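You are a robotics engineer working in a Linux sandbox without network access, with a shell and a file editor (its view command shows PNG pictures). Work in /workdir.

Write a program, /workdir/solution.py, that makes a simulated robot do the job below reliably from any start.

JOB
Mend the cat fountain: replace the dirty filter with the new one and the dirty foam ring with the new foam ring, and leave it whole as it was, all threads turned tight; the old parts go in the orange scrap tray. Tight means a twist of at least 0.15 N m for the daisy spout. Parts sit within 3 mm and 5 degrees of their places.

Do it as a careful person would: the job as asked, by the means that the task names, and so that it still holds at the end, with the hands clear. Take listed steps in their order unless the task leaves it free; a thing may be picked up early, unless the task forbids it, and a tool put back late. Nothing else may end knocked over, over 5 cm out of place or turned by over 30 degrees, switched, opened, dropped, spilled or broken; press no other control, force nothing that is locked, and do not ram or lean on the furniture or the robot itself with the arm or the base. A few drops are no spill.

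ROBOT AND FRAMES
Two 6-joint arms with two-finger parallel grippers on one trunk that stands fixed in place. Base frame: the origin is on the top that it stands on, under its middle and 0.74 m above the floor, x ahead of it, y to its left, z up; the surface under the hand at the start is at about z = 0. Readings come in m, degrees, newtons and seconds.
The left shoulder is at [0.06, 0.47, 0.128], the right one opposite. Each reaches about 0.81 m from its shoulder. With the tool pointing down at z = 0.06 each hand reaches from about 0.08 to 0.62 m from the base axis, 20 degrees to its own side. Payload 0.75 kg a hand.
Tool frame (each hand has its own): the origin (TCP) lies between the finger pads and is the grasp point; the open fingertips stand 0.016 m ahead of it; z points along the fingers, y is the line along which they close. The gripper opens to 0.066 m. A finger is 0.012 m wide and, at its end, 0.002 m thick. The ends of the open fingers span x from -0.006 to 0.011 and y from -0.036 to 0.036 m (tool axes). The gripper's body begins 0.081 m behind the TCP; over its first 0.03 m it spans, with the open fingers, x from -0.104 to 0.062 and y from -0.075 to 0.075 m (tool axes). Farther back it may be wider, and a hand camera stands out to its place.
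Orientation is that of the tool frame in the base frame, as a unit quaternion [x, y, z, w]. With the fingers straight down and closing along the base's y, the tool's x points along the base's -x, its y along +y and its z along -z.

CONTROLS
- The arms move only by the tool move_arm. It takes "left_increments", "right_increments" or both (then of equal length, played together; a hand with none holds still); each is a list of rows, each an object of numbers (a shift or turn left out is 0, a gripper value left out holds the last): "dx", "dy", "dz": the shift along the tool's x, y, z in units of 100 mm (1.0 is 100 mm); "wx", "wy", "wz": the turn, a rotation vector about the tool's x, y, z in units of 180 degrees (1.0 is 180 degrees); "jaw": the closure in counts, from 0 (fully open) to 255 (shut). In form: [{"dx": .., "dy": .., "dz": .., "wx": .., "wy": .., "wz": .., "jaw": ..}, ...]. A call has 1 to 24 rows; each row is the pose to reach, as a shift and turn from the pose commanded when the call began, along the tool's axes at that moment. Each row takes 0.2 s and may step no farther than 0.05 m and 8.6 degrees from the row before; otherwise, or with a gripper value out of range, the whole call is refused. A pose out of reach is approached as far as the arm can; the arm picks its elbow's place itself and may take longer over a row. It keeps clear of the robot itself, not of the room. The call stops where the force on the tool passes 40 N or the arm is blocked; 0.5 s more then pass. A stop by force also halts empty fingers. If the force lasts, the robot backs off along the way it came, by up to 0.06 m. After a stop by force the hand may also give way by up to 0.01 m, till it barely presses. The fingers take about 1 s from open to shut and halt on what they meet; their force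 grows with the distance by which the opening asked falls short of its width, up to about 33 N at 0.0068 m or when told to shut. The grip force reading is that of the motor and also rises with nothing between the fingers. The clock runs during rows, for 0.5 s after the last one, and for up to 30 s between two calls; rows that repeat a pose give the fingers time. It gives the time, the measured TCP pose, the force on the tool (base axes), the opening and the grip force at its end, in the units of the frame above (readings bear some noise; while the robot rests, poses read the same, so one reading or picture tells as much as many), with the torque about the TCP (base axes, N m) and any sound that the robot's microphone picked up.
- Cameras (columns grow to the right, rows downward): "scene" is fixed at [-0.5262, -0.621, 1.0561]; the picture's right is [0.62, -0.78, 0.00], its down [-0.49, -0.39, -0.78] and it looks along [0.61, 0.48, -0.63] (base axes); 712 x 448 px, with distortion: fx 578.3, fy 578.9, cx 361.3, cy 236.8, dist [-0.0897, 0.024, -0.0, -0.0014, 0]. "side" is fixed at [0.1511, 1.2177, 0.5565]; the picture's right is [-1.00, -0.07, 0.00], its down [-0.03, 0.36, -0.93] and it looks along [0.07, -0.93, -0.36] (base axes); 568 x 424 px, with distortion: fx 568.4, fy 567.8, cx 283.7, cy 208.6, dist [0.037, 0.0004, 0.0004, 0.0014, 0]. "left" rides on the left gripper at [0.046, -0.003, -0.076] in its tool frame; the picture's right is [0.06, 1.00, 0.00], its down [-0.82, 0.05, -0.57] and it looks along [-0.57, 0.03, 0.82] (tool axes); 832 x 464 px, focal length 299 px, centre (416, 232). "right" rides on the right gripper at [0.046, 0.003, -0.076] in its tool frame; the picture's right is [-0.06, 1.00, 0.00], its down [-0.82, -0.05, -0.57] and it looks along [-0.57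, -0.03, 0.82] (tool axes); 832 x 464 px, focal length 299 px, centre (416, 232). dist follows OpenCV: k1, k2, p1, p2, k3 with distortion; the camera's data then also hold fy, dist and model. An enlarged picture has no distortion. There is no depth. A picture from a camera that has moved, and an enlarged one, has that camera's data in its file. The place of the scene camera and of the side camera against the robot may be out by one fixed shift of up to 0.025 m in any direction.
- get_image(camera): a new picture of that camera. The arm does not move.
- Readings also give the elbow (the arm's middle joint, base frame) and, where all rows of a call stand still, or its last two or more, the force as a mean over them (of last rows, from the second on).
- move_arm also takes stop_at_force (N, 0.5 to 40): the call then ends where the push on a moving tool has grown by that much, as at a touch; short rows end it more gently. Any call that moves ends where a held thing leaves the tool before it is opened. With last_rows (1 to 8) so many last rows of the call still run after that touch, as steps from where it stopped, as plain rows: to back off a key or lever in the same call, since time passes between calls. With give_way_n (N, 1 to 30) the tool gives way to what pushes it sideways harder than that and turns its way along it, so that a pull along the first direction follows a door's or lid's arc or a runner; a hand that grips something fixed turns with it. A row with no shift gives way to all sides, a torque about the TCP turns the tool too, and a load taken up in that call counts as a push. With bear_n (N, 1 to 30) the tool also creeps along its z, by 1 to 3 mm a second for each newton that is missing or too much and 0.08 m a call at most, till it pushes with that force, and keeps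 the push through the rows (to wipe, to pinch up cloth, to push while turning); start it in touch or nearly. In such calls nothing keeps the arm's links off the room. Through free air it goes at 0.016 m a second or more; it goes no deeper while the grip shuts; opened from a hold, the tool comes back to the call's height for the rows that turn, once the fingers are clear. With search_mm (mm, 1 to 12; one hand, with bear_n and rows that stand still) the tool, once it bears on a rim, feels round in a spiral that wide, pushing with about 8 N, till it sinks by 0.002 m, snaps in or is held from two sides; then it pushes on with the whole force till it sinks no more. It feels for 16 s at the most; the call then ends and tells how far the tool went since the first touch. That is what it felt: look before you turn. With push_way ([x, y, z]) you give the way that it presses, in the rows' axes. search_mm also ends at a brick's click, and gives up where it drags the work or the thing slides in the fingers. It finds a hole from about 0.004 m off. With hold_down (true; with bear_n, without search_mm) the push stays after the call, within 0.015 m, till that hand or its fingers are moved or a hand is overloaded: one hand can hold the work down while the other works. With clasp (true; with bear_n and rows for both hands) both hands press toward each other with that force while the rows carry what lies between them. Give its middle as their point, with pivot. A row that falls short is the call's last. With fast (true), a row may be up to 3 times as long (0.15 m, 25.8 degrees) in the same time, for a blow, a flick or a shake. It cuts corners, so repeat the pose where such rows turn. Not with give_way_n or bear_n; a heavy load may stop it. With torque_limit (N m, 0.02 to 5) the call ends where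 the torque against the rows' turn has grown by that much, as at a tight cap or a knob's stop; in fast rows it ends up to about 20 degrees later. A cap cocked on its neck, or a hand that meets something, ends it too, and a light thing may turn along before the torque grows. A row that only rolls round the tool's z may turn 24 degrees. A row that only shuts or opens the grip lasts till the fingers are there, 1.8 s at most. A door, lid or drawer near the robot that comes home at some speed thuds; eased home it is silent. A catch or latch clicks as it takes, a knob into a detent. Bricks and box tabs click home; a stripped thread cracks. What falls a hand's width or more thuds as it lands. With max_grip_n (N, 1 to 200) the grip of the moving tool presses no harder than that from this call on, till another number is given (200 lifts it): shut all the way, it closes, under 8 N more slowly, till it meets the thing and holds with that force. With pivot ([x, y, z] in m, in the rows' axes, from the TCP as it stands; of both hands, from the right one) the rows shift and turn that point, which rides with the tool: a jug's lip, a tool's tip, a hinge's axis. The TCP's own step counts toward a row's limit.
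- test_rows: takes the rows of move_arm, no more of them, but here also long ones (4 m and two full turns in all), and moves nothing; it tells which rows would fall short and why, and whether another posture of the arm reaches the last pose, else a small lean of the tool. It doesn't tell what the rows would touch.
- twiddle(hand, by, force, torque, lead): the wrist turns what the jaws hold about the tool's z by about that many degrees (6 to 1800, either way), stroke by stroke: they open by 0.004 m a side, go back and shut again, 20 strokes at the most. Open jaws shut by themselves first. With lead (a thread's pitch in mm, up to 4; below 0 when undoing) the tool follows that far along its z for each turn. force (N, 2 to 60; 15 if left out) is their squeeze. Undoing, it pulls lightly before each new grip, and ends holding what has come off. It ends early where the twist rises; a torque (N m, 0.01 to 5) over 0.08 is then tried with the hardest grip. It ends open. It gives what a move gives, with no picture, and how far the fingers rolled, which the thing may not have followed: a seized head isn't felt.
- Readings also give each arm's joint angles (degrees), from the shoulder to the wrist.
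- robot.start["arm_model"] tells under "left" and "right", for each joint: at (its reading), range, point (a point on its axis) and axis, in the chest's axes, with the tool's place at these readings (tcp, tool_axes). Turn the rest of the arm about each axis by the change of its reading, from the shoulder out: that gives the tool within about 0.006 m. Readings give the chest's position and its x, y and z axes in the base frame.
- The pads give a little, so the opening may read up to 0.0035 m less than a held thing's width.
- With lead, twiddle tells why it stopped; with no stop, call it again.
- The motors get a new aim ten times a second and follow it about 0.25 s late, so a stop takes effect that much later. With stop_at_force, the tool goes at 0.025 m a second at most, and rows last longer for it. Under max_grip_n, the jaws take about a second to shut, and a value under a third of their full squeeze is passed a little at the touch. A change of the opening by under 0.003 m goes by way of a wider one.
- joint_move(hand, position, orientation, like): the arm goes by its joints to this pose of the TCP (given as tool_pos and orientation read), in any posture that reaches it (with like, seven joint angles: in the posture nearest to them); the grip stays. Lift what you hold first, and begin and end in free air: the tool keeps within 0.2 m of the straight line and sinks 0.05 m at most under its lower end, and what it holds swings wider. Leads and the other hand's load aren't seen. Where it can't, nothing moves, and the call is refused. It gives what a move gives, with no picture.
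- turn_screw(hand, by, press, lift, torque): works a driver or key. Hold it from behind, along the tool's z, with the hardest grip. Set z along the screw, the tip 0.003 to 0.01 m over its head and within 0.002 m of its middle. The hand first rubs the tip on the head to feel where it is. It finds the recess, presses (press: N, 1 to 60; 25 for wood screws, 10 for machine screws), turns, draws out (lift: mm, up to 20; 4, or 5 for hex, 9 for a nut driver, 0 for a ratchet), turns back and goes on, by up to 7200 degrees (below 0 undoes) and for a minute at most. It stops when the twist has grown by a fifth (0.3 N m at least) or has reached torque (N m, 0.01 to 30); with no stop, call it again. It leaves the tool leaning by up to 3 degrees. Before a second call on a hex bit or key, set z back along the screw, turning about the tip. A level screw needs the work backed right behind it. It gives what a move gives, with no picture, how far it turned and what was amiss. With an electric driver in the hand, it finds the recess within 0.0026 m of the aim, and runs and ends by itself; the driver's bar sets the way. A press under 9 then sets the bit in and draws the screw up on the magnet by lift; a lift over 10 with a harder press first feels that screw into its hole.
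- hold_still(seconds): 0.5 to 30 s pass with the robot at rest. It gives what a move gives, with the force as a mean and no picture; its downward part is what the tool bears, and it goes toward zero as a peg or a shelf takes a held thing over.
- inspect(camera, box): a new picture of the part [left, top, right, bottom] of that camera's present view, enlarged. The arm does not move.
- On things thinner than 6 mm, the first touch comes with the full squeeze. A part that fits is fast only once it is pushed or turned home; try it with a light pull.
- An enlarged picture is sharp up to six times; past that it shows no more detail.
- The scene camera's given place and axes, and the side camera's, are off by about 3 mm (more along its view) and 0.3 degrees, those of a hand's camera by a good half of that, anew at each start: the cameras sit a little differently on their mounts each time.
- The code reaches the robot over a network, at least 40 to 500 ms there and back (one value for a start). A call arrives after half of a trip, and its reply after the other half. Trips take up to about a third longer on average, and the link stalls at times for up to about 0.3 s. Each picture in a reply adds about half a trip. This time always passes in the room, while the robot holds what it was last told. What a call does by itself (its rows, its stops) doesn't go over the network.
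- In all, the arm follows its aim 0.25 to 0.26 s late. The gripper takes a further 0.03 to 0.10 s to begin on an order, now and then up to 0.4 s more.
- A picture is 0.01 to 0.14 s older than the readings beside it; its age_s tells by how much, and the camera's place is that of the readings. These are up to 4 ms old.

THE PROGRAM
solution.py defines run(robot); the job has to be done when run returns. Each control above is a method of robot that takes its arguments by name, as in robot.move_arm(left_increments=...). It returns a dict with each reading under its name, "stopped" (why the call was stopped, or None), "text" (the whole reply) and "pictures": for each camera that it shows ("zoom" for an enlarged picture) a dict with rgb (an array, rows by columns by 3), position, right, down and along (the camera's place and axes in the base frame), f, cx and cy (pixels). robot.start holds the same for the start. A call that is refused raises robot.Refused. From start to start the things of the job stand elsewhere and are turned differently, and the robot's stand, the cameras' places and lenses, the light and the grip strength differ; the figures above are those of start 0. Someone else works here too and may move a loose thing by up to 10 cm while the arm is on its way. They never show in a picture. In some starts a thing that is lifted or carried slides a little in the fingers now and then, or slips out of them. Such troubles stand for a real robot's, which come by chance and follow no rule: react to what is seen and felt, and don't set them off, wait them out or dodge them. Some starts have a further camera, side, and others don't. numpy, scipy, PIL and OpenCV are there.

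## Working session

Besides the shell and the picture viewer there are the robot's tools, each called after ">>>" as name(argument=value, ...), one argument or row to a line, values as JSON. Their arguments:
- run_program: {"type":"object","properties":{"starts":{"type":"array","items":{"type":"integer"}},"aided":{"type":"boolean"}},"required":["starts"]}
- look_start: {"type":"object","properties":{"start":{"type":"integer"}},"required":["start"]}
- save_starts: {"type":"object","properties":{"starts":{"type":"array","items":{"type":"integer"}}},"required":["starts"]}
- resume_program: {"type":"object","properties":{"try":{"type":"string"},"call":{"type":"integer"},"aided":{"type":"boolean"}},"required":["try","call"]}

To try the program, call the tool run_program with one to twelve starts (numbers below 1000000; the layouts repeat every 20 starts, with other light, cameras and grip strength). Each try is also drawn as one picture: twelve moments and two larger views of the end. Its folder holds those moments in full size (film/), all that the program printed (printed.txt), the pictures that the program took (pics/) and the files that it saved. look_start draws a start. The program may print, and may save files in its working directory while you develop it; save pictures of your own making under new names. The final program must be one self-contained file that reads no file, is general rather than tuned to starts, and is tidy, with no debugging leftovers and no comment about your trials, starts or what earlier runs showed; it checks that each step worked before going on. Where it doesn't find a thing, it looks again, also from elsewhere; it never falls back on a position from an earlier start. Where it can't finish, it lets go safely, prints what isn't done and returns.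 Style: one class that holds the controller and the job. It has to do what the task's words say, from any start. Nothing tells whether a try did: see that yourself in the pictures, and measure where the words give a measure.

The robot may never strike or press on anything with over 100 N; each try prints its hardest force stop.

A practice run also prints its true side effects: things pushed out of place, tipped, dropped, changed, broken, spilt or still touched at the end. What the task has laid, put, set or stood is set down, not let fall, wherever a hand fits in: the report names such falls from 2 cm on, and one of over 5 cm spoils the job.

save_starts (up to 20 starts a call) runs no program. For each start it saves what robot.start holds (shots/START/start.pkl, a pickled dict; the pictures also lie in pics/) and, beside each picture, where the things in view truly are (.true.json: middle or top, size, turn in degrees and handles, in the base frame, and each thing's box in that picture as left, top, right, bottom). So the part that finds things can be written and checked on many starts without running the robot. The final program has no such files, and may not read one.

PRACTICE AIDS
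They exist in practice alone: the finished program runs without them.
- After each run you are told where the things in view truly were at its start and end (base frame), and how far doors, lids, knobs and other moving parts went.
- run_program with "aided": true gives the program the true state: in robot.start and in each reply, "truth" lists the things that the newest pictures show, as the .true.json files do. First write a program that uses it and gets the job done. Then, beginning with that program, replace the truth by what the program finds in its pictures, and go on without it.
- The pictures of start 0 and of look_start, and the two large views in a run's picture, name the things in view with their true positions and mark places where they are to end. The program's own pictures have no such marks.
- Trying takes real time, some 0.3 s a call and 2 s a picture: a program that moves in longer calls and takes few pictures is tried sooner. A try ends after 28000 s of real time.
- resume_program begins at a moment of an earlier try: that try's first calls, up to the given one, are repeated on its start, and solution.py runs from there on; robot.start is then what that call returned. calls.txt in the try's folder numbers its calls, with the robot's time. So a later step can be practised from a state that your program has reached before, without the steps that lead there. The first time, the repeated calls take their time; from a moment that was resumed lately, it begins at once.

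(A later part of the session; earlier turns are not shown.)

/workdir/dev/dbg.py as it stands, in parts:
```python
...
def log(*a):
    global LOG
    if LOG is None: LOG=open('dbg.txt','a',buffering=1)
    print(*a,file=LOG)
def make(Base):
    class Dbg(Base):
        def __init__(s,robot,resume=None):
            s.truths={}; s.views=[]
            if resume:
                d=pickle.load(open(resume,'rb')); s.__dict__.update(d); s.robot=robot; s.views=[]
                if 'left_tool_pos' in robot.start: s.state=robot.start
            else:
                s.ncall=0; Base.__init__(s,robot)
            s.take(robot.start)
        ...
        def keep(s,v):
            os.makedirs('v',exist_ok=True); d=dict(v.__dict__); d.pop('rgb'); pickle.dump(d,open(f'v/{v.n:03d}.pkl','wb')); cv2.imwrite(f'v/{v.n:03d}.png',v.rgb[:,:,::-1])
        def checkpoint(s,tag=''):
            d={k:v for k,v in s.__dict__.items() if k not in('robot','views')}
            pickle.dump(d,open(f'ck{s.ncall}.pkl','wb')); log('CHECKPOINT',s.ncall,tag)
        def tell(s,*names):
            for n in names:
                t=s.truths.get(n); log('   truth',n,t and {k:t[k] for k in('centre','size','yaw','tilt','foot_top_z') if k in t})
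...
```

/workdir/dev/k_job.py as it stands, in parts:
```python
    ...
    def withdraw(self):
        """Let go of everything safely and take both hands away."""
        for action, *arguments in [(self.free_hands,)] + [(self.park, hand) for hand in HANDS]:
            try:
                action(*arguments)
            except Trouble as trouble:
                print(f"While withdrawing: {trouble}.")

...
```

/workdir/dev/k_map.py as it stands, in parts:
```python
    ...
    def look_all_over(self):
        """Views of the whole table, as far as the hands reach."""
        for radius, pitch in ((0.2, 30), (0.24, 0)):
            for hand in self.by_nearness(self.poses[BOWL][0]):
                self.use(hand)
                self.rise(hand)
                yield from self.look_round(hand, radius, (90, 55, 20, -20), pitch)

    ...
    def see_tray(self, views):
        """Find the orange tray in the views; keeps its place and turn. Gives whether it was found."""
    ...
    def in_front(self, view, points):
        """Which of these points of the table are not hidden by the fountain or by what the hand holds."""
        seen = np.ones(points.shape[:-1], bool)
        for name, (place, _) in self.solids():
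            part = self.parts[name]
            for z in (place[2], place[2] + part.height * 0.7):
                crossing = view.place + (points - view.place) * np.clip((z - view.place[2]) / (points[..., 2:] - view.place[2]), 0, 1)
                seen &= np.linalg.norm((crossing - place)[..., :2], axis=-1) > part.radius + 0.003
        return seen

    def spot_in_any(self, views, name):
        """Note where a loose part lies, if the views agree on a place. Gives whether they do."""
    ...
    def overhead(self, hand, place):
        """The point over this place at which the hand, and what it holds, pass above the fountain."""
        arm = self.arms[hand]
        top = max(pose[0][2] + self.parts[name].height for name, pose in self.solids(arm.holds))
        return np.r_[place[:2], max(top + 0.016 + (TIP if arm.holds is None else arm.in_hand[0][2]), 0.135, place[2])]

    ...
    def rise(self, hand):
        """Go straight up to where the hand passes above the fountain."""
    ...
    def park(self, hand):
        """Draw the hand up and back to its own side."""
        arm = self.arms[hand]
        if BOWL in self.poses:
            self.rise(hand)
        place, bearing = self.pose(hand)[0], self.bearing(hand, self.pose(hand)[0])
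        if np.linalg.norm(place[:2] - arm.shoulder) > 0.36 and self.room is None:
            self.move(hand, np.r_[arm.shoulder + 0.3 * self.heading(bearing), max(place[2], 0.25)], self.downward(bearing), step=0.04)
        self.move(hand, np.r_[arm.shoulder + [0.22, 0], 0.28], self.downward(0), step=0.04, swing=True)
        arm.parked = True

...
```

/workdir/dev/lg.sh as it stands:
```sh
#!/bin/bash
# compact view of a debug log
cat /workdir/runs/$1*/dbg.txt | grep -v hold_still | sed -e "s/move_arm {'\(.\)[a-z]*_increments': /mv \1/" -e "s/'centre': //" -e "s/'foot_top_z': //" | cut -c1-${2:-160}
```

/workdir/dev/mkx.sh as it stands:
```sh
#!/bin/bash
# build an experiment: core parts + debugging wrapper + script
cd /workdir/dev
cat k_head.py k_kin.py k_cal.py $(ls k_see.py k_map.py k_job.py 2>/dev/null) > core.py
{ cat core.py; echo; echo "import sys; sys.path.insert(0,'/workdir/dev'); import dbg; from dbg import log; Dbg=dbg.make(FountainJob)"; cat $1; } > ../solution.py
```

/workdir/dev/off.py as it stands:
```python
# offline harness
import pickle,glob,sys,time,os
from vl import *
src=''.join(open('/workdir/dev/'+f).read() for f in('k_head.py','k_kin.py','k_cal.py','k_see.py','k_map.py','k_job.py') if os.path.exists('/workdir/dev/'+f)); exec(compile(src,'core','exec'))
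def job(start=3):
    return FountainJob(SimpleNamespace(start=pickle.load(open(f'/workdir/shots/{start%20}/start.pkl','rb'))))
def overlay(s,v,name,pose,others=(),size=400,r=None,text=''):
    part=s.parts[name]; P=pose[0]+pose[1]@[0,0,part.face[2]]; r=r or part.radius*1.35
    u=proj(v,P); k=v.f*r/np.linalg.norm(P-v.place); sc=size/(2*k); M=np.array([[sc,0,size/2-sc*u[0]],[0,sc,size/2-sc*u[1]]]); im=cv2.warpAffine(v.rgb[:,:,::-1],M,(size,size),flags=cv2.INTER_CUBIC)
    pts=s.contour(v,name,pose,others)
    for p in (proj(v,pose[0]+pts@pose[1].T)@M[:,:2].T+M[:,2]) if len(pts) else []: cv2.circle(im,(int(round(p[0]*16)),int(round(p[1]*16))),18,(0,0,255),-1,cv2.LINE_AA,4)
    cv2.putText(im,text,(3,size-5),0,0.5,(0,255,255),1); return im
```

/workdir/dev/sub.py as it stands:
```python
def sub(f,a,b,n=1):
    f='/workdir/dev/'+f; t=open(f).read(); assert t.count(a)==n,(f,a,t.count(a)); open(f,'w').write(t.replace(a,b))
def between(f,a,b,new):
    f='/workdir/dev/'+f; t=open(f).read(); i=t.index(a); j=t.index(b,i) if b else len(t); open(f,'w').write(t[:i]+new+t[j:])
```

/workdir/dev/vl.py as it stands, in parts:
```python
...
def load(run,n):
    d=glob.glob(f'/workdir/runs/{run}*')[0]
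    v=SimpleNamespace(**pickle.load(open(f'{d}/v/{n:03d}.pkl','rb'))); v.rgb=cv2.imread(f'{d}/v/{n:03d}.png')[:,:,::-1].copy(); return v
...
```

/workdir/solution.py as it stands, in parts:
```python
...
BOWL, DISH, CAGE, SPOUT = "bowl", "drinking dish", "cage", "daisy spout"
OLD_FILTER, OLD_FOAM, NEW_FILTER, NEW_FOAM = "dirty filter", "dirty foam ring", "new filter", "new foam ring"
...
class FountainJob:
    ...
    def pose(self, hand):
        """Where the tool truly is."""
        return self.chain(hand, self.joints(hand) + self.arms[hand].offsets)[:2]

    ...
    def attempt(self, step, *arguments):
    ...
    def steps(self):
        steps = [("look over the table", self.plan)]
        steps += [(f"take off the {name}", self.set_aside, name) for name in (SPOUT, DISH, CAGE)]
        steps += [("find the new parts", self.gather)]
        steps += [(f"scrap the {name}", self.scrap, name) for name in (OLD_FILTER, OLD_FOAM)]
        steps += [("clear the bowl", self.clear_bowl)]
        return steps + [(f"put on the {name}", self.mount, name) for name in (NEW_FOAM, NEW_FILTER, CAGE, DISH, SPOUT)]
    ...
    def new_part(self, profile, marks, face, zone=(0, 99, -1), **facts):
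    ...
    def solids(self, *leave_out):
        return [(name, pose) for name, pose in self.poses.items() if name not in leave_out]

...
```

```bash
cd /workdir/dev; python - <<'E'
from sub import *
sub('k_map.py','''        seen = np.ones(points.shape[:-1], bool)
        for name, (place, _) in self.solids():
            part = self.parts[name]
''','''        arm, seen = self.arms[view.hand], np.ones(points.shape[:-1], bool)
        for name, (place, _) in self.solids():
            part, place = self.parts[name], view.tcp + view.tool @ arm.in_hand[0] if name == arm.holds else place
''')
sub('k_map.py','''        top = max(pose[0][2] + self.parts[name].height for name, pose in self.solids(arm.holds))''','''        top = max((pose[0][2] + self.parts[name].height for name, pose in self.solids(arm.holds)), default=0.2)''')
sub('k_map.py','''        if BOWL in self.poses:
            self.rise(hand)
        place, bearing''','''        self.rise(hand)
        place, bearing''') if False else None
E
cat > x13.py <<'E'
def run(robot):
    import time, traceback
    resume=open('/workdir/dev/resume.txt').read().split() if robot.start['time_s']>1 else None
    s=Dbg(robot,resume and resume[0]); first=getattr(s,'next_step',0); last=int(resume[1]) if resume and len(resume)>1 else 99
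    for i,(what,step,*args) in enumerate(s.steps()):
        if i<first or i>last: continue
        log('@ STEP',i,what,f'#{s.ncall} t={s.state["time_s"]:.0f} cpu={time.process_time():.0f} {time.strftime("%H:%M")}')
        try: s.attempt(step,*args)
        except Exception as e:
            log('@ FAILED',traceback.format_exc()); print('failed',what,repr(e)); return
        s.next_step=i+1; s.checkpoint(what)
    s.withdraw()
    log('@ DONE',s.state['time_s'],time.process_time())
    for n in ('cat fountain','daisy spout','drinking dish','filter cage','new filter','new foam ring','dirty filter','dirty foam ring'): s.tell(n)
E
python - <<'E'
import sys; sys.path.insert(0,'/workdir/dev')
from sub import *
sub('dbg.py',"d={k:v for k,v in s.__dict__.items() if k not in('robot','views')}","d={k:v for k,v in s.__dict__.items() if k not in('robot','views','parts')}; d['state']={k:v for k,v in s.state.items() if k!='pictures'}; d['room']=None if s.room is None else s.room.astype(np.float32)")
sub('dbg.py',"s.__dict__.update(d); s.robot=robot; s.views=[]","s.__dict__.update(d); s.robot=robot; s.views=[]; s.parts={n:s.new_part(**f) for n,f in Base.__init__.__globals__['PARTS'].items()}")
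sub('dbg.py',"cv2.imwrite(f'v/{v.n:03d}.png',v.rgb[:,:,::-1])","cv2.imwrite(f'v/{v.n:03d}.png',v.rgb[:,:,::-1],[cv2.IMWRITE_PNG_COMPRESSION,1])")
E
./mkx.sh x13.py; python -c "
import ast;ast.parse(open('/workdir/solution.py').read())"; cat > t1.py <<'E'
from off import *
s=job(3); d=pickle.load(open('/workdir/runs/021_start3/ck410.pkl','rb')); d.pop('parts'); s.__dict__.update(d)
v=load('021',334); s.arms['right'].holds=OLD_FILTER; s.arms['right'].in_hand=(np.array([.0035,0,.022]),np.eye(3)); print(s.see_tray([v]),s.tray)
print(s.spot_in_any([load('021',n) for n in (459,461,463,465,477,479,481,483)],NEW_FILTER))
E
python t1.py
```

```text
True (array([ 0.21 , -0.26 ,  0.004]), array([[-0.1045, -0.9945,  0.    ],
       [ 0.9945, -0.1045,  0.    ],
       [ 0.    ,  0.    ,  1.    ]]))
True
```

>>> run_program(
  starts=[0,1,2,4,8,9,10,13,14,16,17,19],
  aided=true,
)

```text
start 0: the program ran to its end; ended at 666 s after 404 calls; force stops 0; side effects: fount filter old is still touched; picture: runs/022_start0/film.png
truly, at the start (base frame, m): cat fountain middle [0.22, 0.212, 0.047], turned -108.0 degrees; new filter middle [0.217, 0.347, 0.007], turned -94.0 degrees; drinking dish middle [0.22, 0.212, 0.084], turned -108.0 degrees; daisy spout middle [0.22, 0.212, 0.111], turned -108.0 degrees; orange scrap tray top [0.279, -0.038, 0.004], turned 95.0 degrees; watering can middle [0.64, -0.41, 0.106], turned -90.0 degrees; leaflet middle [0.535, 0.13, 0.133], turned -108.0 degrees
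truly, at the end (base frame, m): cat fountain middle [0.22, 0.212, 0.047], turned -108.0 degrees; new foam ring middle [0.205, 0.266, 0.02], turned -89.0 degrees; new filter middle [0.217, 0.347, 0.007], turned -94.0 degrees; filter cage middle [0.11, -0.05, 0.022], turned -106.0 degrees; drinking dish middle [0.379, 0.4, 0.02], turned -108.0 degrees; daisy spout middle [0.287, 0.538, 0.03], turned 36.0 degrees; dirty filter middle [0.331, 0.074, 0.18], turned -131.0 degrees; dirty foam ring middle [0.22, 0.212, 0.039], turned -108.0 degrees; orange scrap tray top [0.279, -0.038, 0.004], turned 95.0 degrees; orange scrap tray middle [0.279, -0.038, 0.013], turned 95.0 degrees; leaflet middle [0.535, 0.13, 0.133], turned -108.0 degrees; watering can middle [0.64, -0.41, 0.106], turned -90.0 degrees
Trying again: the left hand cannot reach for the dirty filter.
Trying again: the left hand cannot reach for the dirty filter.
Trying again: the left hand cannot reach for the dirty filter.
failed scrap the dirty filter Trouble('the left hand cannot reach for the dirty filter')

start 1: the program ran to its end; ended at 1401 s after 775 calls; force stops 0; side effects: none; picture: runs/022_start1/film.png
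truly, at the start (base frame, m): cat fountain middle [0.243, 0.106, 0.047], turned -42.0 degrees; new filter middle [0.208, 0.252, 0.007], turned -87.0 degrees; drinking dish middle [0.243, 0.106, 0.084], turned -42.0 degrees; daisy spout middle [0.243, 0.106, 0.111], turned -42.0 degrees; orange scrap tray top [0.31, -0.26, 0.004], turned -90.0 degrees; leaflet middle [0.541, 0.133, 0.133], turned -80.0 degrees; orange scrap tray middle [0.31, -0.26, 0.013], turned -90.0 degrees
truly, at the end (base frame, m): cat fountain middle [0.253, 0.112, 0.047], turned -64.0 degrees; new filter middle [0.253, 0.112, 0.055], turned -100.0 degrees; drinking dish middle [0.253, 0.111, 0.084], turned -64.0 degrees; daisy spout middle [0.253, 0.112, 0.111], turned 20.0 degrees; dirty filter middle [0.317, -0.236, 0.011], turned -70.0 degrees; dirty foam ring middle [0.32, -0.302, 0.013], turned -20.0 degrees; orange scrap tray top [0.316, -0.263, 0.004], turned -90.0 degrees; orange scrap tray middle [0.316, -0.263, 0.013], turned -90.0 degrees

start 2: the program ran to its end; ended at 260 s after 157 calls; force stops 0; side effects: none; picture: runs/022_start2/film.png
truly, at the start (base frame, m): cat fountain middle [0.257, -0.133, 0.047], turned 51.0 degrees; new foam ring middle [0.139, -0.084, 0.009], turned 96.0 degrees; new filter middle [0.146, -0.185, 0.007], turned 96.0 degrees; drinking dish middle [0.257, -0.133, 0.084], turned 51.0 degrees; daisy spout middle [0.257, -0.133, 0.111], turned 51.0 degrees; orange scrap tray top [0.119, 0.163, 0.004], turned -160.0 degrees
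truly, at the end (base frame, m): cat fountain middle [0.257, -0.133, 0.047], turned 51.0 degrees; new foam ring middle [0.139, -0.084, 0.009], turned 96.0 degrees; new filter middle [0.146, -0.185, 0.007], turned 96.0 degrees; drinking dish middle [0.257, -0.133, 0.084], turned 51.0 degrees; daisy spout middle [0.257, -0.133, 0.111], turned 51.0 degrees; orange scrap tray top [0.119, 0.163, 0.004], turned -160.0 degrees; orange scrap tray middle [0.119, 0.163, 0.013], turned -160.0 degrees
Trying again: a path leaves the left arm's reach.
Trying again: a path leaves the left arm's reach.
Trying again: a path leaves the left arm's reach.
failed look over the table Trouble("a path leaves the left arm's reach")

start 4: the program ran to its end; ended at 1194 s after 721 calls; force stops 0; side effects: none; picture: runs/022_start4/film.png
truly, at the start (base frame, m): cat fountain middle [0.279, 0.091, 0.047], turned -132.0 degrees; new foam ring middle [0.138, 0.267, 0.009], turned 177.0 degrees; new filter middle [0.231, 0.272, 0.007], turned -105.0 degrees; drinking dish middle [0.279, 0.091, 0.084], turned -132.0 degrees; daisy spout middle [0.279, 0.091, 0.111], turned -132.0 degrees; orange scrap tray top [0.21, -0.26, 0.004], turned -90.0 degrees; leaflet middle [0.561, 0.075, 0.133], turned -85.0 degrees; orange scrap tray middle [0.21, -0.26, 0.013], turned -90.0 degrees
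truly, at the end (base frame, m): cat fountain middle [0.277, 0.093, 0.047], turned -136.0 degrees; new foam ring middle [0.277, 0.093, 0.039], turned 161.0 degrees; new filter middle [0.277, 0.093, 0.055], turned -147.0 degrees; drinking dish middle [0.277, 0.093, 0.084], turned -137.0 degrees; daisy spout middle [0.277, 0.093, 0.111], turned 77.0 degrees; dirty filter middle [0.216, -0.221, 0.011], turned -112.0 degrees; dirty foam ring middle [0.219, -0.29, 0.013], turned -103.0 degrees; orange scrap tray top [0.21, -0.26, 0.004], turned -90.0 degrees; orange scrap tray middle [0.21, -0.26, 0.013], turned -90.0 degrees; watering can middle [0.59, -0.46, 0.106], turned -90.0 degrees; small scrubbing brush middle [0.579, 0.503, 0.042], turned -75.0 degrees

start 8: the program ran to its end; ended at 768 s after 489 calls; force stops 0; side effects: none; picture: runs/022_start8/film.png
truly, at the start (base frame, m): cat fountain middle [0.186, 0.092, 0.047], turned -65.0 degrees; new foam ring middle [0.097, 0.083, 0.017], turned -99.0 degrees; new filter middle [0.092, 0.184, 0.007], turned -88.0 degrees; drinking dish middle [0.186, 0.092, 0.084], turned -65.0 degrees; daisy spout middle [0.186, 0.092, 0.111], turned -65.0 degrees; orange scrap tray top [0.31, -0.116, 0.004], turned -178.0 degrees; watering can middle [0.59, -0.56, 0.106], turned -90.0 degrees; leaflet middle [0.573, -0.157, 0.133], turned -93.0 degrees; orange scrap tray middle [0.31, -0.116, 0.013], turned -178.0 degrees; small scrubbing brush middle [0.579, 0.403, 0.042], turned -75.0 degrees
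truly, at the end (base frame, m): cat fountain middle [0.188, 0.099, 0.047], turned -65.0 degrees; new foam ring middle [0.095, 0.09, 0.048], turned -100.0 degrees; new filter middle [0.092, 0.184, 0.007], turned -88.0 degrees; filter cage middle [0.361, 0.042, 0.022], turned -58.0 degrees; drinking dish middle [0.4, 0.212, 0.02], turned -57.0 degrees; daisy spout middle [0.229, 0.261, 0.03], turned 32.0 degrees; dirty filter middle [0.346, -0.113, 0.011], turned -178.0 degrees; dirty foam ring middle [0.281, -0.115, 0.013], turned 1.0 degrees; orange scrap tray top [0.31, -0.116, 0.004], turned -178.0 degrees; watering can middle [0.59, -0.56, 0.106], turned -90.0 degrees; orange scrap tray middle [0.31, -0.116, 0.013], turned -178.0 degrees
Trying again: the left hand met something (stopped in row 3 (left hand): the held thing left the tool; the commanded pose is now the measured one).
Trying again: the left hand met something (stopped in row 3 (left hand): the held thing left the tool; the commanded pose is now the measured one).
Trying again: the left hand met something (stopped in row 3 (left hand): the held thing left the tool; the commanded pose is now the measured one).
failed put on the new foam ring Trouble('the left hand has no way there')

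start 9: the program ran to its end; ended at 1249 s after 705 calls; force stops 0; side effects: none; picture: runs/022_start9/film.png
truly, at the start (base frame, m): cat fountain middle [0.147, 0.183, 0.047], turned -67.0 degrees; drinking dish middle [0.147, 0.183, 0.084], turned -67.0 degrees; daisy spout middle [0.147, 0.183, 0.111], turned -67.0 degrees; orange scrap tray top [0.196, -0.126, 0.004], turned -156.0 degrees; watering can middle [0.49, -0.51, 0.106], turned -90.0 degrees; small scrubbing brush middle [0.479, 0.453, 0.042], turned -75.0 degrees; orange scrap tray middle [0.196, -0.126, 0.013], turned -156.0 degrees
truly, at the end (base frame, m): cat fountain middle [0.147, 0.184, 0.047], turned -66.0 degrees; new foam ring middle [0.157, 0.128, 0.02], turned -93.0 degrees; new filter middle [0.318, 0.186, 0.007], turned -138.0 degrees; filter cage middle [0.263, 0.05, 0.022], turned -67.0 degrees; drinking dish middle [0.328, 0.348, 0.02], turned -66.0 degrees; daisy spout middle [0.307, 0.517, 0.03], turned 86.0 degrees; dirty filter middle [0.162, -0.14, 0.011], turned -97.0 degrees; dirty foam ring middle [0.223, -0.115, 0.013], turned -121.0 degrees; orange scrap tray top [0.193, -0.126, 0.004], turned -156.0 degrees; leaflet middle [0.451, -0.025, 0.133], turned -98.0 degrees; watering can middle [0.49, -0.51, 0.106], turned -90.0 degrees; small scrubbing brush middle [0.479, 0.453, 0.042], turned -75.0 degrees; orange scrap tray middle [0.193, -0.126, 0.013], turned -156.0 degrees
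Trying again: the arms cannot be calibrated.
Trying again: the left hand has no way there.
Trying again: the left hand has no way there.
Trying again: the left hand has no way there.
failed put on the new foam ring Trouble('the left hand has no way there')

start 10: the program ran to its end; ended at 532 s after 331 calls; force stops 0; side effects: none; picture: runs/022_start10/film.png
truly, at the start (base frame, m): cat fountain middle [0.328, -0.033, 0.047], turned -101.0 degrees; new foam ring middle [0.192, 0.166, 0.009], turned -98.0 degrees; new filter middle [0.205, 0.265, 0.007], turned -98.0 degrees; drinking dish middle [0.328, -0.033, 0.084], turned -101.0 degrees; daisy spout middle [0.328, -0.033, 0.111], turned -101.0 degrees; orange scrap tray top [0.26, -0.26, 0.004], turned -90.0 degrees; orange scrap tray middle [0.26, -0.26, 0.013], turned -90.0 degrees; leaflet middle [0.593, 0.085, 0.133], turned -93.0 degrees
truly, at the end (base frame, m): cat fountain middle [0.324, -0.038, 0.047], turned -100.0 degrees; new foam ring middle [0.192, 0.166, 0.009], turned -98.0 degrees; new filter middle [0.205, 0.265, 0.007], turned -98.0 degrees; filter cage middle [0.41, -0.198, 0.022], turned -100.0 degrees; drinking dish middle [0.336, -0.487, 0.02], turned -101.0 degrees; daisy spout middle [0.158, -0.072, 0.03], turned -13.0 degrees; dirty filter middle [0.324, -0.038, 0.055], turned -101.0 degrees; dirty foam ring middle [0.324, -0.038, 0.039], turned -101.0 degrees; orange scrap tray top [0.26, -0.26, 0.004], turned -90.0 degrees; leaflet middle [0.593, 0.085, 0.133], turned -93.0 degrees; orange scrap tray middle [0.26, -0.26, 0.013], turned -90.0 degrees; small scrubbing brush middle [0.629, 0.503, 0.042], turned -75.0 degrees
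Trying again: the right hand has no way there.
Trying again: the right hand has no way there.
Trying again: the right hand has no way there.
failed find the new parts Trouble('the right hand has no way there')

start 13: the program ran to its end; ended at 710 s after 413 calls; force stops 0; side effects: fount filter old is still touched; picture: runs/022_start13/film.png
truly, at the start (base frame, m): cat fountain middle [0.084, 0.247, 0.047], turned -83.0 degrees; new foam ring middle [0.282, 0.007, 0.009], turned -7.0 degrees; new filter middle [0.134, 0.297, 0.015], turned -58.0 degrees; drinking dish middle [0.084, 0.247, 0.084], turned -83.0 degrees; daisy spout middle [0.084, 0.247, 0.111], turned -83.0 degrees; orange scrap tray top [0.228, -0.109, 0.004], turned -117.0 degrees; watering can middle [0.54, -0.51, 0.106], turned -90.0 degrees; small scrubbing brush middle [0.529, 0.453, 0.042], turned -75.0 degrees; orange scrap tray middle [0.228, -0.109, 0.013], turned -117.0 degrees; leaflet middle [0.48, 0.031, 0.133], turned -99.0 degrees
truly, at the end (base frame, m): cat fountain middle [0.083, 0.248, 0.047], turned -82.0 degrees; new foam ring middle [0.282, 0.007, 0.009], turned -7.0 degrees; new filter middle [0.126, 0.287, 0.03], turned -32.0 degrees; filter cage middle [0.308, 0.522, 0.022], turned -83.0 degrees; drinking dish middle [0.304, 0.35, 0.02], turned -82.0 degrees; daisy spout middle [0.234, 0.162, 0.03], turned 14.0 degrees; dirty filter middle [0.298, -0.009, 0.171], turned -81.0 degrees; dirty foam ring middle [0.083, 0.247, 0.039], turned -81.0 degrees; orange scrap tray top [0.228, -0.109, 0.004], turned -117.0 degrees; leaflet middle [0.48, 0.031, 0.133], turned -99.0 degrees; orange scrap tray middle [0.228, -0.109, 0.013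], turned -117.0 degrees; watering can middle [0.54, -0.51, 0.106], turned -90.0 degrees
Trying again: the left hand cannot reach for the dirty filter.
Trying again: the left hand cannot reach for the dirty filter.
Trying again: the left hand cannot reach for the dirty filter.
failed scrap the dirty filter Trouble('the left hand cannot reach for the dirty filter')

start 14: the program ran to its end; ended at 1248 s after 879 calls; force stops 0; side effects: none; picture: runs/022_start14/film.png
truly, at the start (base frame, m): cat fountain middle [0.416, 0.06, 0.047], turned -107.0 degrees; new foam ring middle [0.287, 0.198, 0.009], turned -91.0 degrees; new filter middle [0.288, 0.298, 0.007], turned -91.0 degrees; drinking dish middle [0.416, 0.06, 0.084], turned -107.0 degrees; daisy spout middle [0.416, 0.06, 0.111], turned -107.0 degrees; orange scrap tray top [0.31, -0.26, 0.004], turned -90.0 degrees; orange scrap tray middle [0.31, -0.26, 0.013], turned -90.0 degrees; leaflet middle [0.653, 0.101, 0.133], turned -90.0 degrees
truly, at the end (base frame, m): cat fountain middle [0.408, 0.071, 0.047], turned -123.0 degrees; new foam ring middle [0.408, 0.071, 0.039], turned -69.0 degrees; new filter middle [0.408, 0.071, 0.055], turned -118.0 degrees; drinking dish middle [0.409, 0.071, 0.084], turned -123.0 degrees; daisy spout middle [0.408, 0.071, 0.111], turned 85.0 degrees; dirty filter middle [0.312, -0.228, 0.011], turned -136.0 degrees; dirty foam ring middle [0.314, -0.293, 0.013], turned -105.0 degrees; orange scrap tray top [0.311, -0.26, 0.004], turned -90.0 degrees; orange scrap tray middle [0.311, -0.26, 0.013], turned -90.0 degrees
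Trying again: a path leaves the right arm's reach.
Trying again: a path leaves the right arm's reach.

start 16: the program ran to its end; ended at 879 s after 616 calls; force stops 0; side effects: fount bowl is still touched; picture: runs/022_start16/film.png
truly, at the start (base frame, m): cat fountain middle [0.246, 0.187, 0.047], turned -56.0 degrees; new foam ring middle [0.196, 0.114, 0.017], turned -79.0 degrees; drinking dish middle [0.246, 0.187, 0.084], turned -56.0 degrees; daisy spout middle [0.246, 0.187, 0.111], turned -56.0 degrees; orange scrap tray top [0.246, -0.102, 0.004], turned 119.0 degrees; watering can middle [0.59, -0.56, 0.106], turned -90.0 degrees; leaflet middle [0.516, -0.134, 0.133], turned -95.0 degrees; small scrubbing brush middle [0.579, 0.403, 0.042], turned -75.0 degrees; orange scrap tray middle [0.246, -0.102, 0.013], turned 119.0 degrees
truly, at the end (base frame, m): cat fountain middle [0.256, 0.183, 0.047], turned -53.0 degrees; new foam ring middle [0.21, 0.107, 0.017], turned -75.0 degrees; new filter middle [0.269, 0.552, 0.007], turned -45.0 degrees; filter cage middle [0.093, 0.11, 0.022], turned -53.0 degrees; drinking dish middle [0.351, 0.408, 0.02], turned -54.0 degrees; daisy spout middle [0.418, 0.212, 0.03], turned 41.0 degrees; dirty filter middle [0.232, -0.071, 0.011], turned -73.0 degrees; dirty foam ring middle [0.261, -0.136, 0.013], turned -73.0 degrees; orange scrap tray top [0.248, -0.1, 0.004], turned 119.0 degrees; orange scrap tray middle [0.248, -0.1, 0.013], turned 119.0 degrees; leaflet middle [0.516, -0.134, 0.133], turned -95.0 degrees; watering can middle [0.59, -0.56, 0.106], turned -90.0 degrees
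Trying again: the left hand cannot reach for the dirty filter.
Trying again: the left hand met something (stopped in row 3 (left hand): the held thing left the tool; the commanded pose is now the measured one).
Trying again: the left hand met something (stopped in row 3 (left hand): the held thing left the tool; the commanded pose is now the measured one).
Trying again: the left hand met something (stopped in row 3 (left hand): the held thing left the tool; the commanded pose is now the measured one).
failed put on the new foam ring Trouble('the left hand met something (stopped in row 3 (left hand): the held thing left the tool; the commanded pose is now the measured one)')

start 17: the program ran to its end; ended at 1047 s after 737 calls; force stops 0; side effects: none; picture: runs/022_start17/film.png
truly, at the start (base frame, m): cat fountain middle [0.29, 0.15, 0.047], turned -26.0 degrees; new filter middle [0.223, 0.208, 0.015], turned -87.0 degrees; drinking dish middle [0.29, 0.15, 0.084], turned -26.0 degrees; daisy spout middle [0.29, 0.15, 0.111], turned -26.0 degrees; orange scrap tray top [0.26, -0.26, 0.004], turned -90.0 degrees; orange scrap tray middle [0.26, -0.26, 0.013], turned -90.0 degrees; leaflet middle [0.612, 0.037, 0.133], turned -89.0 degrees
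truly, at the end (base frame, m): cat fountain middle [0.282, 0.151, 0.047], turned -37.0 degrees; new foam ring middle [0.258, -0.019, 0.009], turned -153.0 degrees; new filter middle [0.418, 0.522, 0.007], turned 9.0 degrees; filter cage middle [0.139, 0.239, 0.022], turned -25.0 degrees; drinking dish middle [0.305, 0.389, 0.02], turned -25.0 degrees; daisy spout middle [0.119, 0.134, 0.03], turned 25.0 degrees; dirty filter middle [0.257, -0.232, 0.011], turned -161.0 degrees; dirty foam ring middle [0.26, -0.295, 0.013], turned 23.0 degrees; orange scrap tray top [0.256, -0.263, 0.004], turned -90.0 degrees; orange scrap tray middle [0.256, -0.263, 0.013], turned -90.0 degrees; leaflet middle [0.612, 0.037, 0.133], turned -89.0 degrees; watering can middle [0.64, -0.46, 0.106], turned -90.0 degrees
Trying again: the left hand met something (stopped in row 3 (left hand): the held thing left the tool; the commanded pose is now the measured one).
Trying again: the left hand met something (stopped in row 3 (left hand): the held thing left the tool; the commanded pose is now the measured one).
Trying again: the left hand met something (stopped in row 3 (left hand): the held thing left the tool; the commanded pose is now the measured one).
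Trying again: the fountain is not where it was.
Trying again: the left hand has no way there.
Trying again: the left hand has no way there.
failed put on the new foam ring Trouble('the left hand has no way there')

start 19: the program ran to its end; ended at 1115 s after 766 calls; force stops 0; side effects: none; picture: runs/022_start19/film.png
truly, at the start (base frame, m): cat fountain middle [0.197, -0.046, 0.047], turned -110.0 degrees; new foam ring middle [0.298, 0.17, 0.009], turned -101.0 degrees; new filter middle [0.317, 0.268, 0.007], turned -101.0 degrees; drinking dish middle [0.197, -0.046, 0.084], turned -110.0 degrees; daisy spout middle [0.197, -0.046, 0.111], turned -110.0 degrees; orange scrap tray top [0.26, -0.31, 0.004], turned -90.0 degrees; leaflet middle [0.525, 0.069, 0.133], turned -78.0 degrees; orange scrap tray middle [0.26, -0.31, 0.013], turned -90.0 degrees
truly, at the end (base frame, m): cat fountain middle [0.195, -0.051, 0.047], turned -141.0 degrees; new foam ring middle [0.195, -0.051, 0.039], turned -153.0 degrees; new filter middle [0.195, -0.051, 0.055], turned -33.0 degrees; filter cage middle [0.195, -0.051, 0.057], turned -142.0 degrees; drinking dish middle [0.195, -0.05, 0.084], turned -141.0 degrees; daisy spout middle [0.195, -0.051, 0.111], turned 71.0 degrees; dirty filter middle [0.261, -0.278, 0.011], turned -89.0 degrees; dirty foam ring middle [0.268, -0.341, 0.013], turned -89.0 degrees; orange scrap tray top [0.26, -0.31, 0.004], turned -90.0 degrees; orange scrap tray middle [0.26, -0.31, 0.013], turned -90.0 degrees; watering can middle [0.64, -0.51, 0.106], turned -90.0 degrees; small scrubbing brush middle [0.629, 0.453, 0.042], turned -75.0 degrees
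Trying again: the new foam ring is no longer under the hand.
```

```bash
cd /workdir/dev; cat > ov.sh <<'E'
#!/bin/bash
# overview of a batch: troubles only
for d in /workdir/runs/$1_start*; do echo "== $(basename $d) $(grep '^@ STEP' $d/dbg.txt | tail -1 | cut -c1-80) $(grep -c . $d/calls.txt)"; grep -E '^@ (TROUBLE|DONE)' $d/dbg.txt | cut -c1-${2:-150}; done
E
chmod +x ov.sh; ./ov.sh 022; grep '^@ STEP' ../runs/022_start4/dbg.txt
```

```text
== 022_start0 @ STEP 5 scrap the dirty filter #256 t=442 cpu=43 23:31 404
@ TROUBLE in set_down #279 Trouble('the left hand cannot reach for the dirty filter')
@ TROUBLE in set_down #322 Trouble('the left hand cannot reach for the dirty filter')
@ TROUBLE in set_down #364 Trouble('the left hand cannot reach for the dirty filter')
@ TROUBLE in set_down #404 Trouble('the left hand cannot reach for the dirty filter')
== 022_start1 @ STEP 12 put on the daisy spout #614 t=1077 cpu=69 23:43 775
@ DONE 1400.9 76.890787369
== 022_start10 @ STEP 4 find the new parts #268 t=408 cpu=42 23:29 331
@ TROUBLE in search #283 Trouble('the right hand has no way there')
@ TROUBLE in search #299 Trouble('the right hand has no way there')
@ TROUBLE in search #315 Trouble('the right hand has no way there')
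@ TROUBLE in search #331 Trouble('the right hand has no way there')
== 022_start13 @ STEP 5 scrap the dirty filter #260 t=462 cpu=38 23:30 413
@ TROUBLE in set_down #282 Trouble('the left hand cannot reach for the dirty filter')
@ TROUBLE in set_down #326 Trouble('the left hand cannot reach for the dirty filter')
@ TROUBLE in set_down #366 Trouble('the left hand cannot reach for the dirty filter')
@ TROUBLE in set_down #413 Trouble('the left hand cannot reach for the dirty filter')
== 022_start14 @ STEP 12 put on the daisy spout #770 t=1070 cpu=82 23:42 879
@ DONE 1247.8 87.86025521
== 022_start16 @ STEP 8 put on the new foam ring #472 t=681 cpu=62 23:37 616
@ TROUBLE in set_down #291 Trouble('the left hand cannot reach for the dirty filter')
@ TROUBLE in pick #512 Trouble('the left hand met something (stopped in row 3 (left hand): the held thing left the tool; the commanded pose is now the
@ TROUBLE in pick #545 Trouble('the left hand met something (stopped in row 3 (left hand): the held thing left the tool; the commanded pose is now the
@ TROUBLE in pick #577 Trouble('the left hand met something (stopped in row 3 (left hand): the held thing left the tool; the commanded pose is now the
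@ TROUBLE in pick #616 Trouble('the left hand met something (stopped in row 3 (left hand): the held thing left the tool; the commanded pose is now the
== 022_start17 @ STEP 8 put on the new foam ring #654 t=943 cpu=80 23:40 737
@ TROUBLE in pick #553 Trouble('the left hand met something (stopped in row 3 (left hand): the held thing left the tool; the commanded pose is now the
@ TROUBLE in pick #577 Trouble('the left hand met something (stopped in row 3 (left hand): the held thing left the tool; the commanded pose is now the
@ TROUBLE in pick #601 Trouble('the left hand met something (stopped in row 3 (left hand): the held thing left the tool; the commanded pose is now the
@ TROUBLE in slip_on #704 Trouble('the fountain is not where it was')
@ TROUBLE in approach #733 Trouble('the left hand has no way there')
@ TROUBLE in approach #735 Trouble('the left hand has no way there')
@ TROUBLE in approach #737 Trouble('the left hand has no way there')
== 022_start19 @ STEP 12 put on the daisy spout #599 t=862 cpu=66 23:39 766
@ TROUBLE in approach #365 Trouble('the new foam ring is no longer under the hand')
@ DONE 1115.1 75.045294717
== 022_start2 @ STEP 0 look over the table #0 t=0 cpu=1 23:19 157
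== 022_start4 @ STEP 12 put on the daisy spout #611 t=992 cpu=76 23:42 721
@ DONE 1194.2 81.293582939
== 022_start8 @ STEP 8 put on the new foam ring #385 t=600 cpu=58 23:34 489
@ TROUBLE in pick #418 Trouble('the left hand met something (stopped in row 3 (left hand): the held thing left the tool; the commanded pose is now the
@ TROUBLE in pick #450 Trouble('the left hand met something (stopped in row 3 (left hand): the held thing left the tool; the commanded pose is now the
@ TROUBLE in pick #481 Trouble('the left hand met something (stopped in row 3 (left hand): the held thing left the tool; the commanded pose is now the
@ TROUBLE in approach #489 Trouble('the left hand has no way there')
== 022_start9 @ STEP 8 put on the new foam ring #698 t=1238 cpu=88 23:45 705
@ TROUBLE in approach #699 Trouble('the left hand has no way there')
@ TROUBLE in approach #701 Trouble('the left hand has no way there')
@ TROUBLE in approach #703 Trouble('the left hand has no way there')
@ TROUBLE in approach #705 Trouble('the left hand has no way there')
@ STEP 0 look over the table #0 t=0 cpu=1 23:18
@ STEP 1 take off the daisy spout #77 t=141 cpu=32 23:22
@ STEP 2 take off the drinking dish #178 t=342 cpu=37 23:27
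@ STEP 3 take off the cage #221 t=404 cpu=40 23:29
@ STEP 4 find the new parts #263 t=467 cpu=42 23:30
@ STEP 5 scrap the dirty filter #284 t=522 cpu=54 23:31
@ STEP 6 scrap the dirty foam ring #334 t=605 cpu=58 23:33
@ STEP 7 clear the bowl #386 t=684 cpu=62 23:35
@ STEP 8 put on the new foam ring #386 t=684 cpu=62 23:35
@ STEP 9 put on the new filter #449 t=770 cpu=65 23:37
@ STEP 10 put on the cage #501 t=838 cpu=69 23:38
@ STEP 11 put on the drinking dish #560 t=921 cpu=73 23:40
@ STEP 12 put on the daisy spout #611 t=992 cpu=76 23:42
```

```bash
cd /workdir/dev; ./lg.sh 022_start0 170 | awk '/#256 /,/#281 /' | cut -c1-170 | head -50; echo; ./lg.sh 022_start2 150 | sed -n '28,60p'
```

```text
#256 look left
  fit new foam ring 1 18 ('sup 0.92 n 61 like 0.85', [206.3, 266.6, 3.6], '2.1')
  ~ see True new foam ring [206.3 266.6   3.6] lean 2.1 err [ 1.3  0.6 -7.4] true tilt 1 yaw -89.0
CHECKPOINT 256 find the new parts
@ STEP 5 scrap the dirty filter #256 t=442 cpu=43 23:31
> pick left dirty filter t=442
> approach left dirty filter t=442
#257 t=446 mv l2, 'max_grip_n': 200} p [191.8 254.9 197.4] tilt [-3.7  5. ] yaw -58 F [3.3, -8.3, 1.6] Mz 0.01 gap 65.9 0.1 
  easiest left dirty filter [222. 212.  67.] yaw -58 z [ 0.  0. -1.] crowd 0.00
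#258 t=448 mv l5} p [220.4 209.8 138.8] tilt [-0.  -0.9] yaw -58 F [0.6, -0.7, 6.2] Mz 0.02 gap 65.9 0.0 
#260 look left
  fit bowl 1 1 ('sup 0.98 n 57 like 1.00', [220.7, 213.4, 0.1], '0.0')
  ~ see True dirty filter [220.7 213.4  48. ] lean 0.0 err [0.7 1.4 0. ] true tilt 0 yaw -108.0
#261 t=451 mv l2, 'max_grip_n': 200} p [220.4 210.5 137.7] tilt [-0.1 -0.7] yaw -58 F [-0.5, -1.0, 5.4] Mz 0.05 gap 65.9 0.2 
#262 t=454 mv l12} p [220.9 210.9  96.2] tilt [ 0.2 -0.9] yaw -58 F [2.1, -2.6, -1.4] Mz -0.02 gap 65.9 0.1 
#263 t=456 mv l8} p [220.8 211.5  93.2] tilt [ 0.1 -0.2] yaw -58 F [0.6, -0.4, -1.2] Mz 0.01 gap 65.9 0.0 
#264 t=459 mv l8} p [221.4 211.3  91.3] tilt [-0.  -0.1] yaw -58 F [-0.3, 1.2, -3.6] Mz -0.04 gap 65.9 0.0 
#265 t=460 mv l2} p [222.4 210.6  85.3] tilt [ 0. -0.] yaw -58 F [-0.1, -2.3, 6.7] Mz -0.04 gap 65.9 0.0 
#266 t=461 mv l2} p [222.4 210.9  77.4] tilt [-0. -0.] yaw -58 F [1.0, -2.4, 6.1] Mz -0.01 gap 65.9 0.0 
#267 t=462 mv l2} p [221.8 212.2  70.3] tilt [-0.1  0.1] yaw -58 F [0.9, -2.4, 6.3] Mz -0.07 gap 65.9 0.1 
#268 t=463 mv l1} p [222.  211.8  66.8] tilt [-0.  -0.2] yaw -58 F [2.4, -1.1, 6.6] Mz -0.04 gap 65.9 0.1 
  glide True [ 0.3  0.1 -0.2]
#269 t=465 mv l2, 'max_grip_n': 15} p [221.5 211.6  66.2] tilt [ 0.2 -0.2] yaw -58 F [0.7, 0.2, 7.3] Mz -0.02 gap 54.4 12.9 
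#270 t=467 mv l3} p [221.  211.6  79.7] tilt [ 0.4 -0.5] yaw -58 F [-0.6, 0.4, -9.9] Mz -0.01 gap 54.4 12.4 
#271 t=468 mv l3} p [222.  211.6  89.2] tilt [ 0.1 -0.1] yaw -58 F [-0.3, -0.5, -10.1] Mz -0.02 gap 54.4 12.7 
#272 t=469 mv l3} p [221.7 211.3 100.7] tilt [ 0.5 -0.2] yaw -58 F [0.8, 0.2, -9.1] Mz 0.03 gap 54.4 12.0 
#273 t=471 mv l3} p [221.6 211.6 112.2] tilt [ 0.1 -0.1] yaw -58 F [0.2, 0.0, -8.9] Mz -0.04 gap 54.4 12.0 
  glide True [0.  0.1 0.1]
#274 t=472 mv l2} p [221. 212. 134.] tilt [ 0.1 -0.2] yaw -58 F [0.2, -0.2, -8.7] Mz 0.01 gap 54.4 12.1 
#276 look left
  fit dirty filter 1 4 ('sup 0.91 n 80 like 0.71', [220.9, 213.0, 115.8], '1.7')
  ~ held dirty filter [220.9 213.  115.8] lean 1.7 err [ 0.9  1.  -1.2] true tilt 0 yaw -108.0
  in_hand [ 0.6 -0.1 19.1] [ 1.2 -0.6]
> find_tray left t=473
#277 t=477 mv l9} p [337.8  69.9 188.1] tilt [-0.3  0.5] yaw -56 F [-12.0, 16.1, -8.2] Mz 0.01 gap 54.3 16.0 
#279 look left
  ~ tray True (array([ 0.278, -0.036,  0.004]), 96) [0.279, -0.038, 0.013] 95.0
> set_down left t=478
@ TROUBLE in set_down #279 Trouble('the left hand cannot reach for the dirty filter')
@ RETRY
> set_down left t=478
  easiest left dirty filter [ 81. 120.  19.] yaw 12 z [-0.02 -0.02 -1.  ] crowd 0.12
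#280 t=483 mv l13} p [ 82.3 119.4 132.5] tilt [-0.9 -0.5] yaw 12 F [1.7, -14.3, 1.0] Mz -0.04 gap 54.3 16.3 
#282 look left
  fit dirty filter 1 4 ('sup 0.81 n 80 like 0.66', [81.0, 119.4, 113.4], '0.3')
  ~ held dirty filter [ 81.  119.4 113.4] lean 0.3 err [1.  1.4 0.4] true tilt 1 yaw -38.0
  in_hand [ 0.8 -0.1 19.1] [ 1.2 -0.1]
#283 t=487 mv l6} p [ 82.3 120.2  52.3] tilt [-1.  -0.2] yaw 12 F [-0.2, -2.8, 5.0] Mz -0.03 gap 54.3 16.4 
#284 t=490 mv l8} p [ 83.  122.1  33.2] tilt [-1.   0.2] yaw 12 F [-0.4, -1.5, -2.7] Mz -0.04 gap 54.3 16.6 
#285 t=492 mv l8} p [ 81.4 121.1  36. ] tilt [-1.1 -0.1] yaw 12 F [-0.8, 3.2, -4.9] Mz 0.02 gap 54.3 16.2 

   fit left 2 16 0.53 [ 0.2439 -0.1468  1.9882]
#28 t=49 mv l7} p [320.  -31.2 181.9] tilt [ 6.3 -2.4] yaw -123 F [12.2, -23.5, 6.3] Mz 0.03 gap 66.0 0.0 
#30 look left
   fit left 3 20 0.56 [ 0.2416 -0.1434  1.9809]
@ RETRY
#31 t=52 mv l2, 'max_grip_n': 200} p [319.  -29.1 186.1] tilt [ 6.4 -2.4] yaw -123 F [10.3, -20.5, 4.3] Mz 0.04 gap 66.0 0.1 
#32 t=53 mv l1} p [321.3 -30.8 184.3] tilt [ 6.9 -1.5] yaw -123 F [-4.3, 10.1, -1.4] Mz -0.03 gap 66.0 0.1 
#33 t=54 mv r1} p [ 279.2 -469.8  278.4] tilt [-0.3  0.5] yaw -0 F [-8.6, 1.4, -8.7] Mz -0.01 gap 66.3 0.1 
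#34 t=57 mv l13} p [197.7 204.3 247.5] tilt [0.2 1.1] yaw -63 F [4.4, -10.3, 4.1] Mz -0.06 gap 66.0 0.2 
#35 t=60 mv l12} p [277.2 471.4 280.3] tilt [-0. -0.] yaw -0 F [9.3, -0.7, 3.5] Mz -0.06 gap 66.0 0.1 
#36 t=65 mv l17} p [121.4 176.7 295.3] tilt [  4.4 -17.6] yaw -78 F [-0.2, 8.2, -6.9] Mz 0.01 gap 66.0 0.0 
#37 look left
#38 t=67 mv l8} p [237.8 270.1 298.7] tilt [ 8.  -8.5] yaw -49 F [1.9, -2.7, -5.3] Mz -0.07 gap 66.0 0.1 
#39 look left
#40 t=70 mv l9} p [284.4 409.8 300.1] tilt [ 3.6 -1. ] yaw -15 F [1.4, -0.8, -2.7] Mz -0.09 gap 66.0 0.0 
#41 look left
#42 t=73 mv l8} p [286.9 553.1 297.9] tilt [4.5 1.2] yaw 20 F [-3.7, -2.0, -2.7] Mz 0.03 gap 66.0 0.1 
#43 look left
#44 t=75 mv l6} p [279.2 471.9 280.2] tilt [-0.   0.1] yaw -0 F [6.2, 1.9, 4.1] Mz -0.05 gap 66.0 0.0 
#45 t=79 mv r17} p [ 121.9 -177.6  294.2] tilt [ 4.5 17.8] yaw 78 F [-1.8, -7.3, -5.9] Mz -0.06 gap 66.3 0.0 
#46 look right
#47 t=82 mv r8} p [ 238.2 -270.   300.5] tilt [8.  8.7] yaw 48 F [0.4, 1.6, -6.4] Mz -0.02 gap 66.3 0.1 
#48 look right
#49 t=85 mv r9} p [ 285.3 -410.   300.4] tilt [3.9 1.3] yaw 15 F [6.9, 3.1, 4.3] Mz -0.04 gap 66.3 0.0 
#50 look right
#51 t=88 mv r8} p [ 285.9 -552.2  298.2] tilt [ 4.8 -1.2] yaw -20 F [-1.6, 1.5, 1.5] Mz -0.04 gap 66.3 0.0 
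#52 look right
#53 t=91 mv r6} p [ 278.  -470.6  279.9] tilt [0.  0.5] yaw 0 F [9.5, -1.1, 8.3] Mz 0.01 gap 66.3 0.0 
#54 t=96 mv l24} p [219.9   6.6 233.6] tilt [-0.   1.5] yaw -71 F [-6.6, 18.8, -9.8] Mz -0.02 gap 66.0 0.1 
#55 t=97 mv l2} p [207.1  -4.9 230.5] tilt [0.1 1.6] yaw -73 F [-5.1, 21.4, -9.9] Mz -0.02 gap 66.0 0.0 
#57 look left
   fit left 1 20 0.45 [ 0.2409 -0.1416  1.9985]
#58 t=102 mv l10} p [286.5  -9.8 198.6] tilt [-9.9 -3.3] yaw -109 F [-12.2, 21.6, -9.5] Mz 0.1 gap 66.0 0.0 
```

```bash
cd /workdir/dev; ./lg.sh 022_start10 150 | awk '/STEP 4/,/#286 /' | head -30; echo; ./lg.sh 022_start9 150 | awk '/#694 /,/#701 /' | head -30;  grep -A30 FAILED ../runs/022_start2/dbg.txt | grep -A1 "File" | grep -v "^--" | tail -12
```

```text
@ STEP 4 find the new parts #268 t=408 cpu=42 23:29
> search new filter t=408
#269 t=411 mv r8} p [301.  -84.  190.6] tilt [-3.7 -7.2] yaw 58 F [-8.8, -16.0, -6.6] Mz 0.03 gap 65.9 0.0 
#271 look right
  fit new filter 1 0 None
#272 t=415 mv r13} p [ 365.5 -111.5  190.1] tilt [ 4.  -7.2] yaw -242 F [12.0, 17.3, 4.9] Mz -0.09 gap 65.9 0.0 
#274 look right
  fit new filter 1 3 None
  fit new filter 1 2 None
#275 t=422 mv r23} p [247.5 -38.4 188.6] tilt [-7.3 -0.2] yaw -2 F [9.4, 18.3, 4.6] Mz 0.04 gap 65.9 0.0 
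#277 look right
  fit new filter 1 2 None
  fit new filter 1 3 None
  fit new filter 1 3 ('sup 0.51 n 92 like 0.25', [312.2, -40.2, 64.3], '4.4')
#278 t=427 mv r13} p [ 242.8 -177.1  193.2] tilt [-3.4 -6.3] yaw 58 F [5.9, 12.4, 3.9] Mz -0.06 gap 65.9 0.2 
#280 look right
  fit new filter 1 3 None
#281 t=434 mv r23} p [388.1 -43.  189.5] tilt [ 8.3 -0.3] yaw -182 F [-13.0, -18.5, -7.9] Mz -0.05 gap 65.9 0.1 
#283 look right
  fit new filter 1 3 ('sup 0.97 n 30 like 0.68', [301.3, -39.0, 13.0], '18.2')
@ TROUBLE in search #283 Trouble('the right hand has no way there')
@ RETRY
#284 t=437 mv r2, 'max_grip_n': 200} p [388.4 -42.9 189.7] tilt [ 8.3 -0.3] yaw -182 F [-10.5, -13.8, -5.7] Mz -0.01 gap 65.9 0.0 
> search new filter t=437
#285 t=443 mv r23} p [301.5 -83.2 189.7] tilt [-3.9 -7. ] yaw 58 F [11.1, 18.0, 5.0] Mz 0.03 gap 65.9 0.1 
#287 look right
  fit new filter 1 0 None
#288 t=447 mv r13} p [ 365.3 -111.4  189.3] tilt [ 4.1 -7.3] yaw -242 F [11.1, 17.3, 6.3] Mz -0.11 gap 65.9 0.0 
#290 look right
  fit new filter 1 3 None

#694 t=1233 mv l2} p [308.3 185.8  36.6] tilt [6.3 3.2] yaw -155 F [0.1, -0.8, -8.5] Mz -0.04 gap 66.1 0.1 
  glide True [0.5 0.5 0.3]
#695 t=1235 mv l7} p [307.2 185.5 134.4] tilt [6.2 3. ] yaw -155 F [1.2, -1.0, -7.9] Mz -0.06 gap 66.1 0.1 
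#696 t=1237 mv l2, 'max_grip_n': 200} p [307.3 185.1 135. ] tilt [6.2 3. ] yaw -155 F [0.8, -1.6, -7.0] Mz -0.05 gap 66.1 0.0 
#698 look left
  fit new filter 1 1 ('sup 0.94 n 102 like 0.94', [313.7, 186.8, -0.5], '0.2')
  ~ see True new filter [313.7 186.8  -0.5] lean 0.2 err [-4.3  0.8 -0.5] true tilt 0 yaw -138.0
CHECKPOINT 698 clear the bowl
@ STEP 8 put on the new foam ring #698 t=1238 cpu=88 23:45
> pick left new foam ring t=1238
> approach left new foam ring t=1238
#699 t=1240 mv l2, 'max_grip_n': 200} p [307.5 184.7 136.4] tilt [6.3 2.8] yaw -155 F [2.7, -1.3, -5.3] Mz -0.05 gap 66.1 0.3 
  easiest left new foam ring [154. 131.  28.] yaw -254 z [ 0.14 -0.25 -0.96] crowd 6.82
@ TROUBLE in approach #699 Trouble('the left hand has no way there')
@ RETRY
#700 t=1242 mv l2, 'max_grip_n': 200} p [307.6 184.5 136.8] tilt [6.4 2.7] yaw -155 F [2.8, -2.6, -4.1] Mz 0.0 gap 66.1 0.3 
> pick left new foam ring t=1242
> approach left new foam ring t=1242
#701 t=1243 mv l2, 'max_grip_n': 200} p [307.3 184.2 137.1] tilt [6.4 2.7] yaw -155 F [2.8, -2.8, -4.3] Mz -0.03 gap 66.1 0.1 
  File "solution.py", line 963, in attempt
    return step(*arguments)
  File "solution.py", line 970, in plan
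    self.survey()
  File "solution.py", line 1042, in survey
    dishes[hand] = self.calibrate(hand, centre, views)
  File "solution.py", line 510, in calibrate
    self.move(hand, *pose, swing=True)
  File "solution.py", line 283, in move
    self.drive(hand, self.line(hand, place, tool, step, swing))
  File "solution.py", line 278, in line
    raise Trouble(f"a path leaves the {hand} arm's reach")
```

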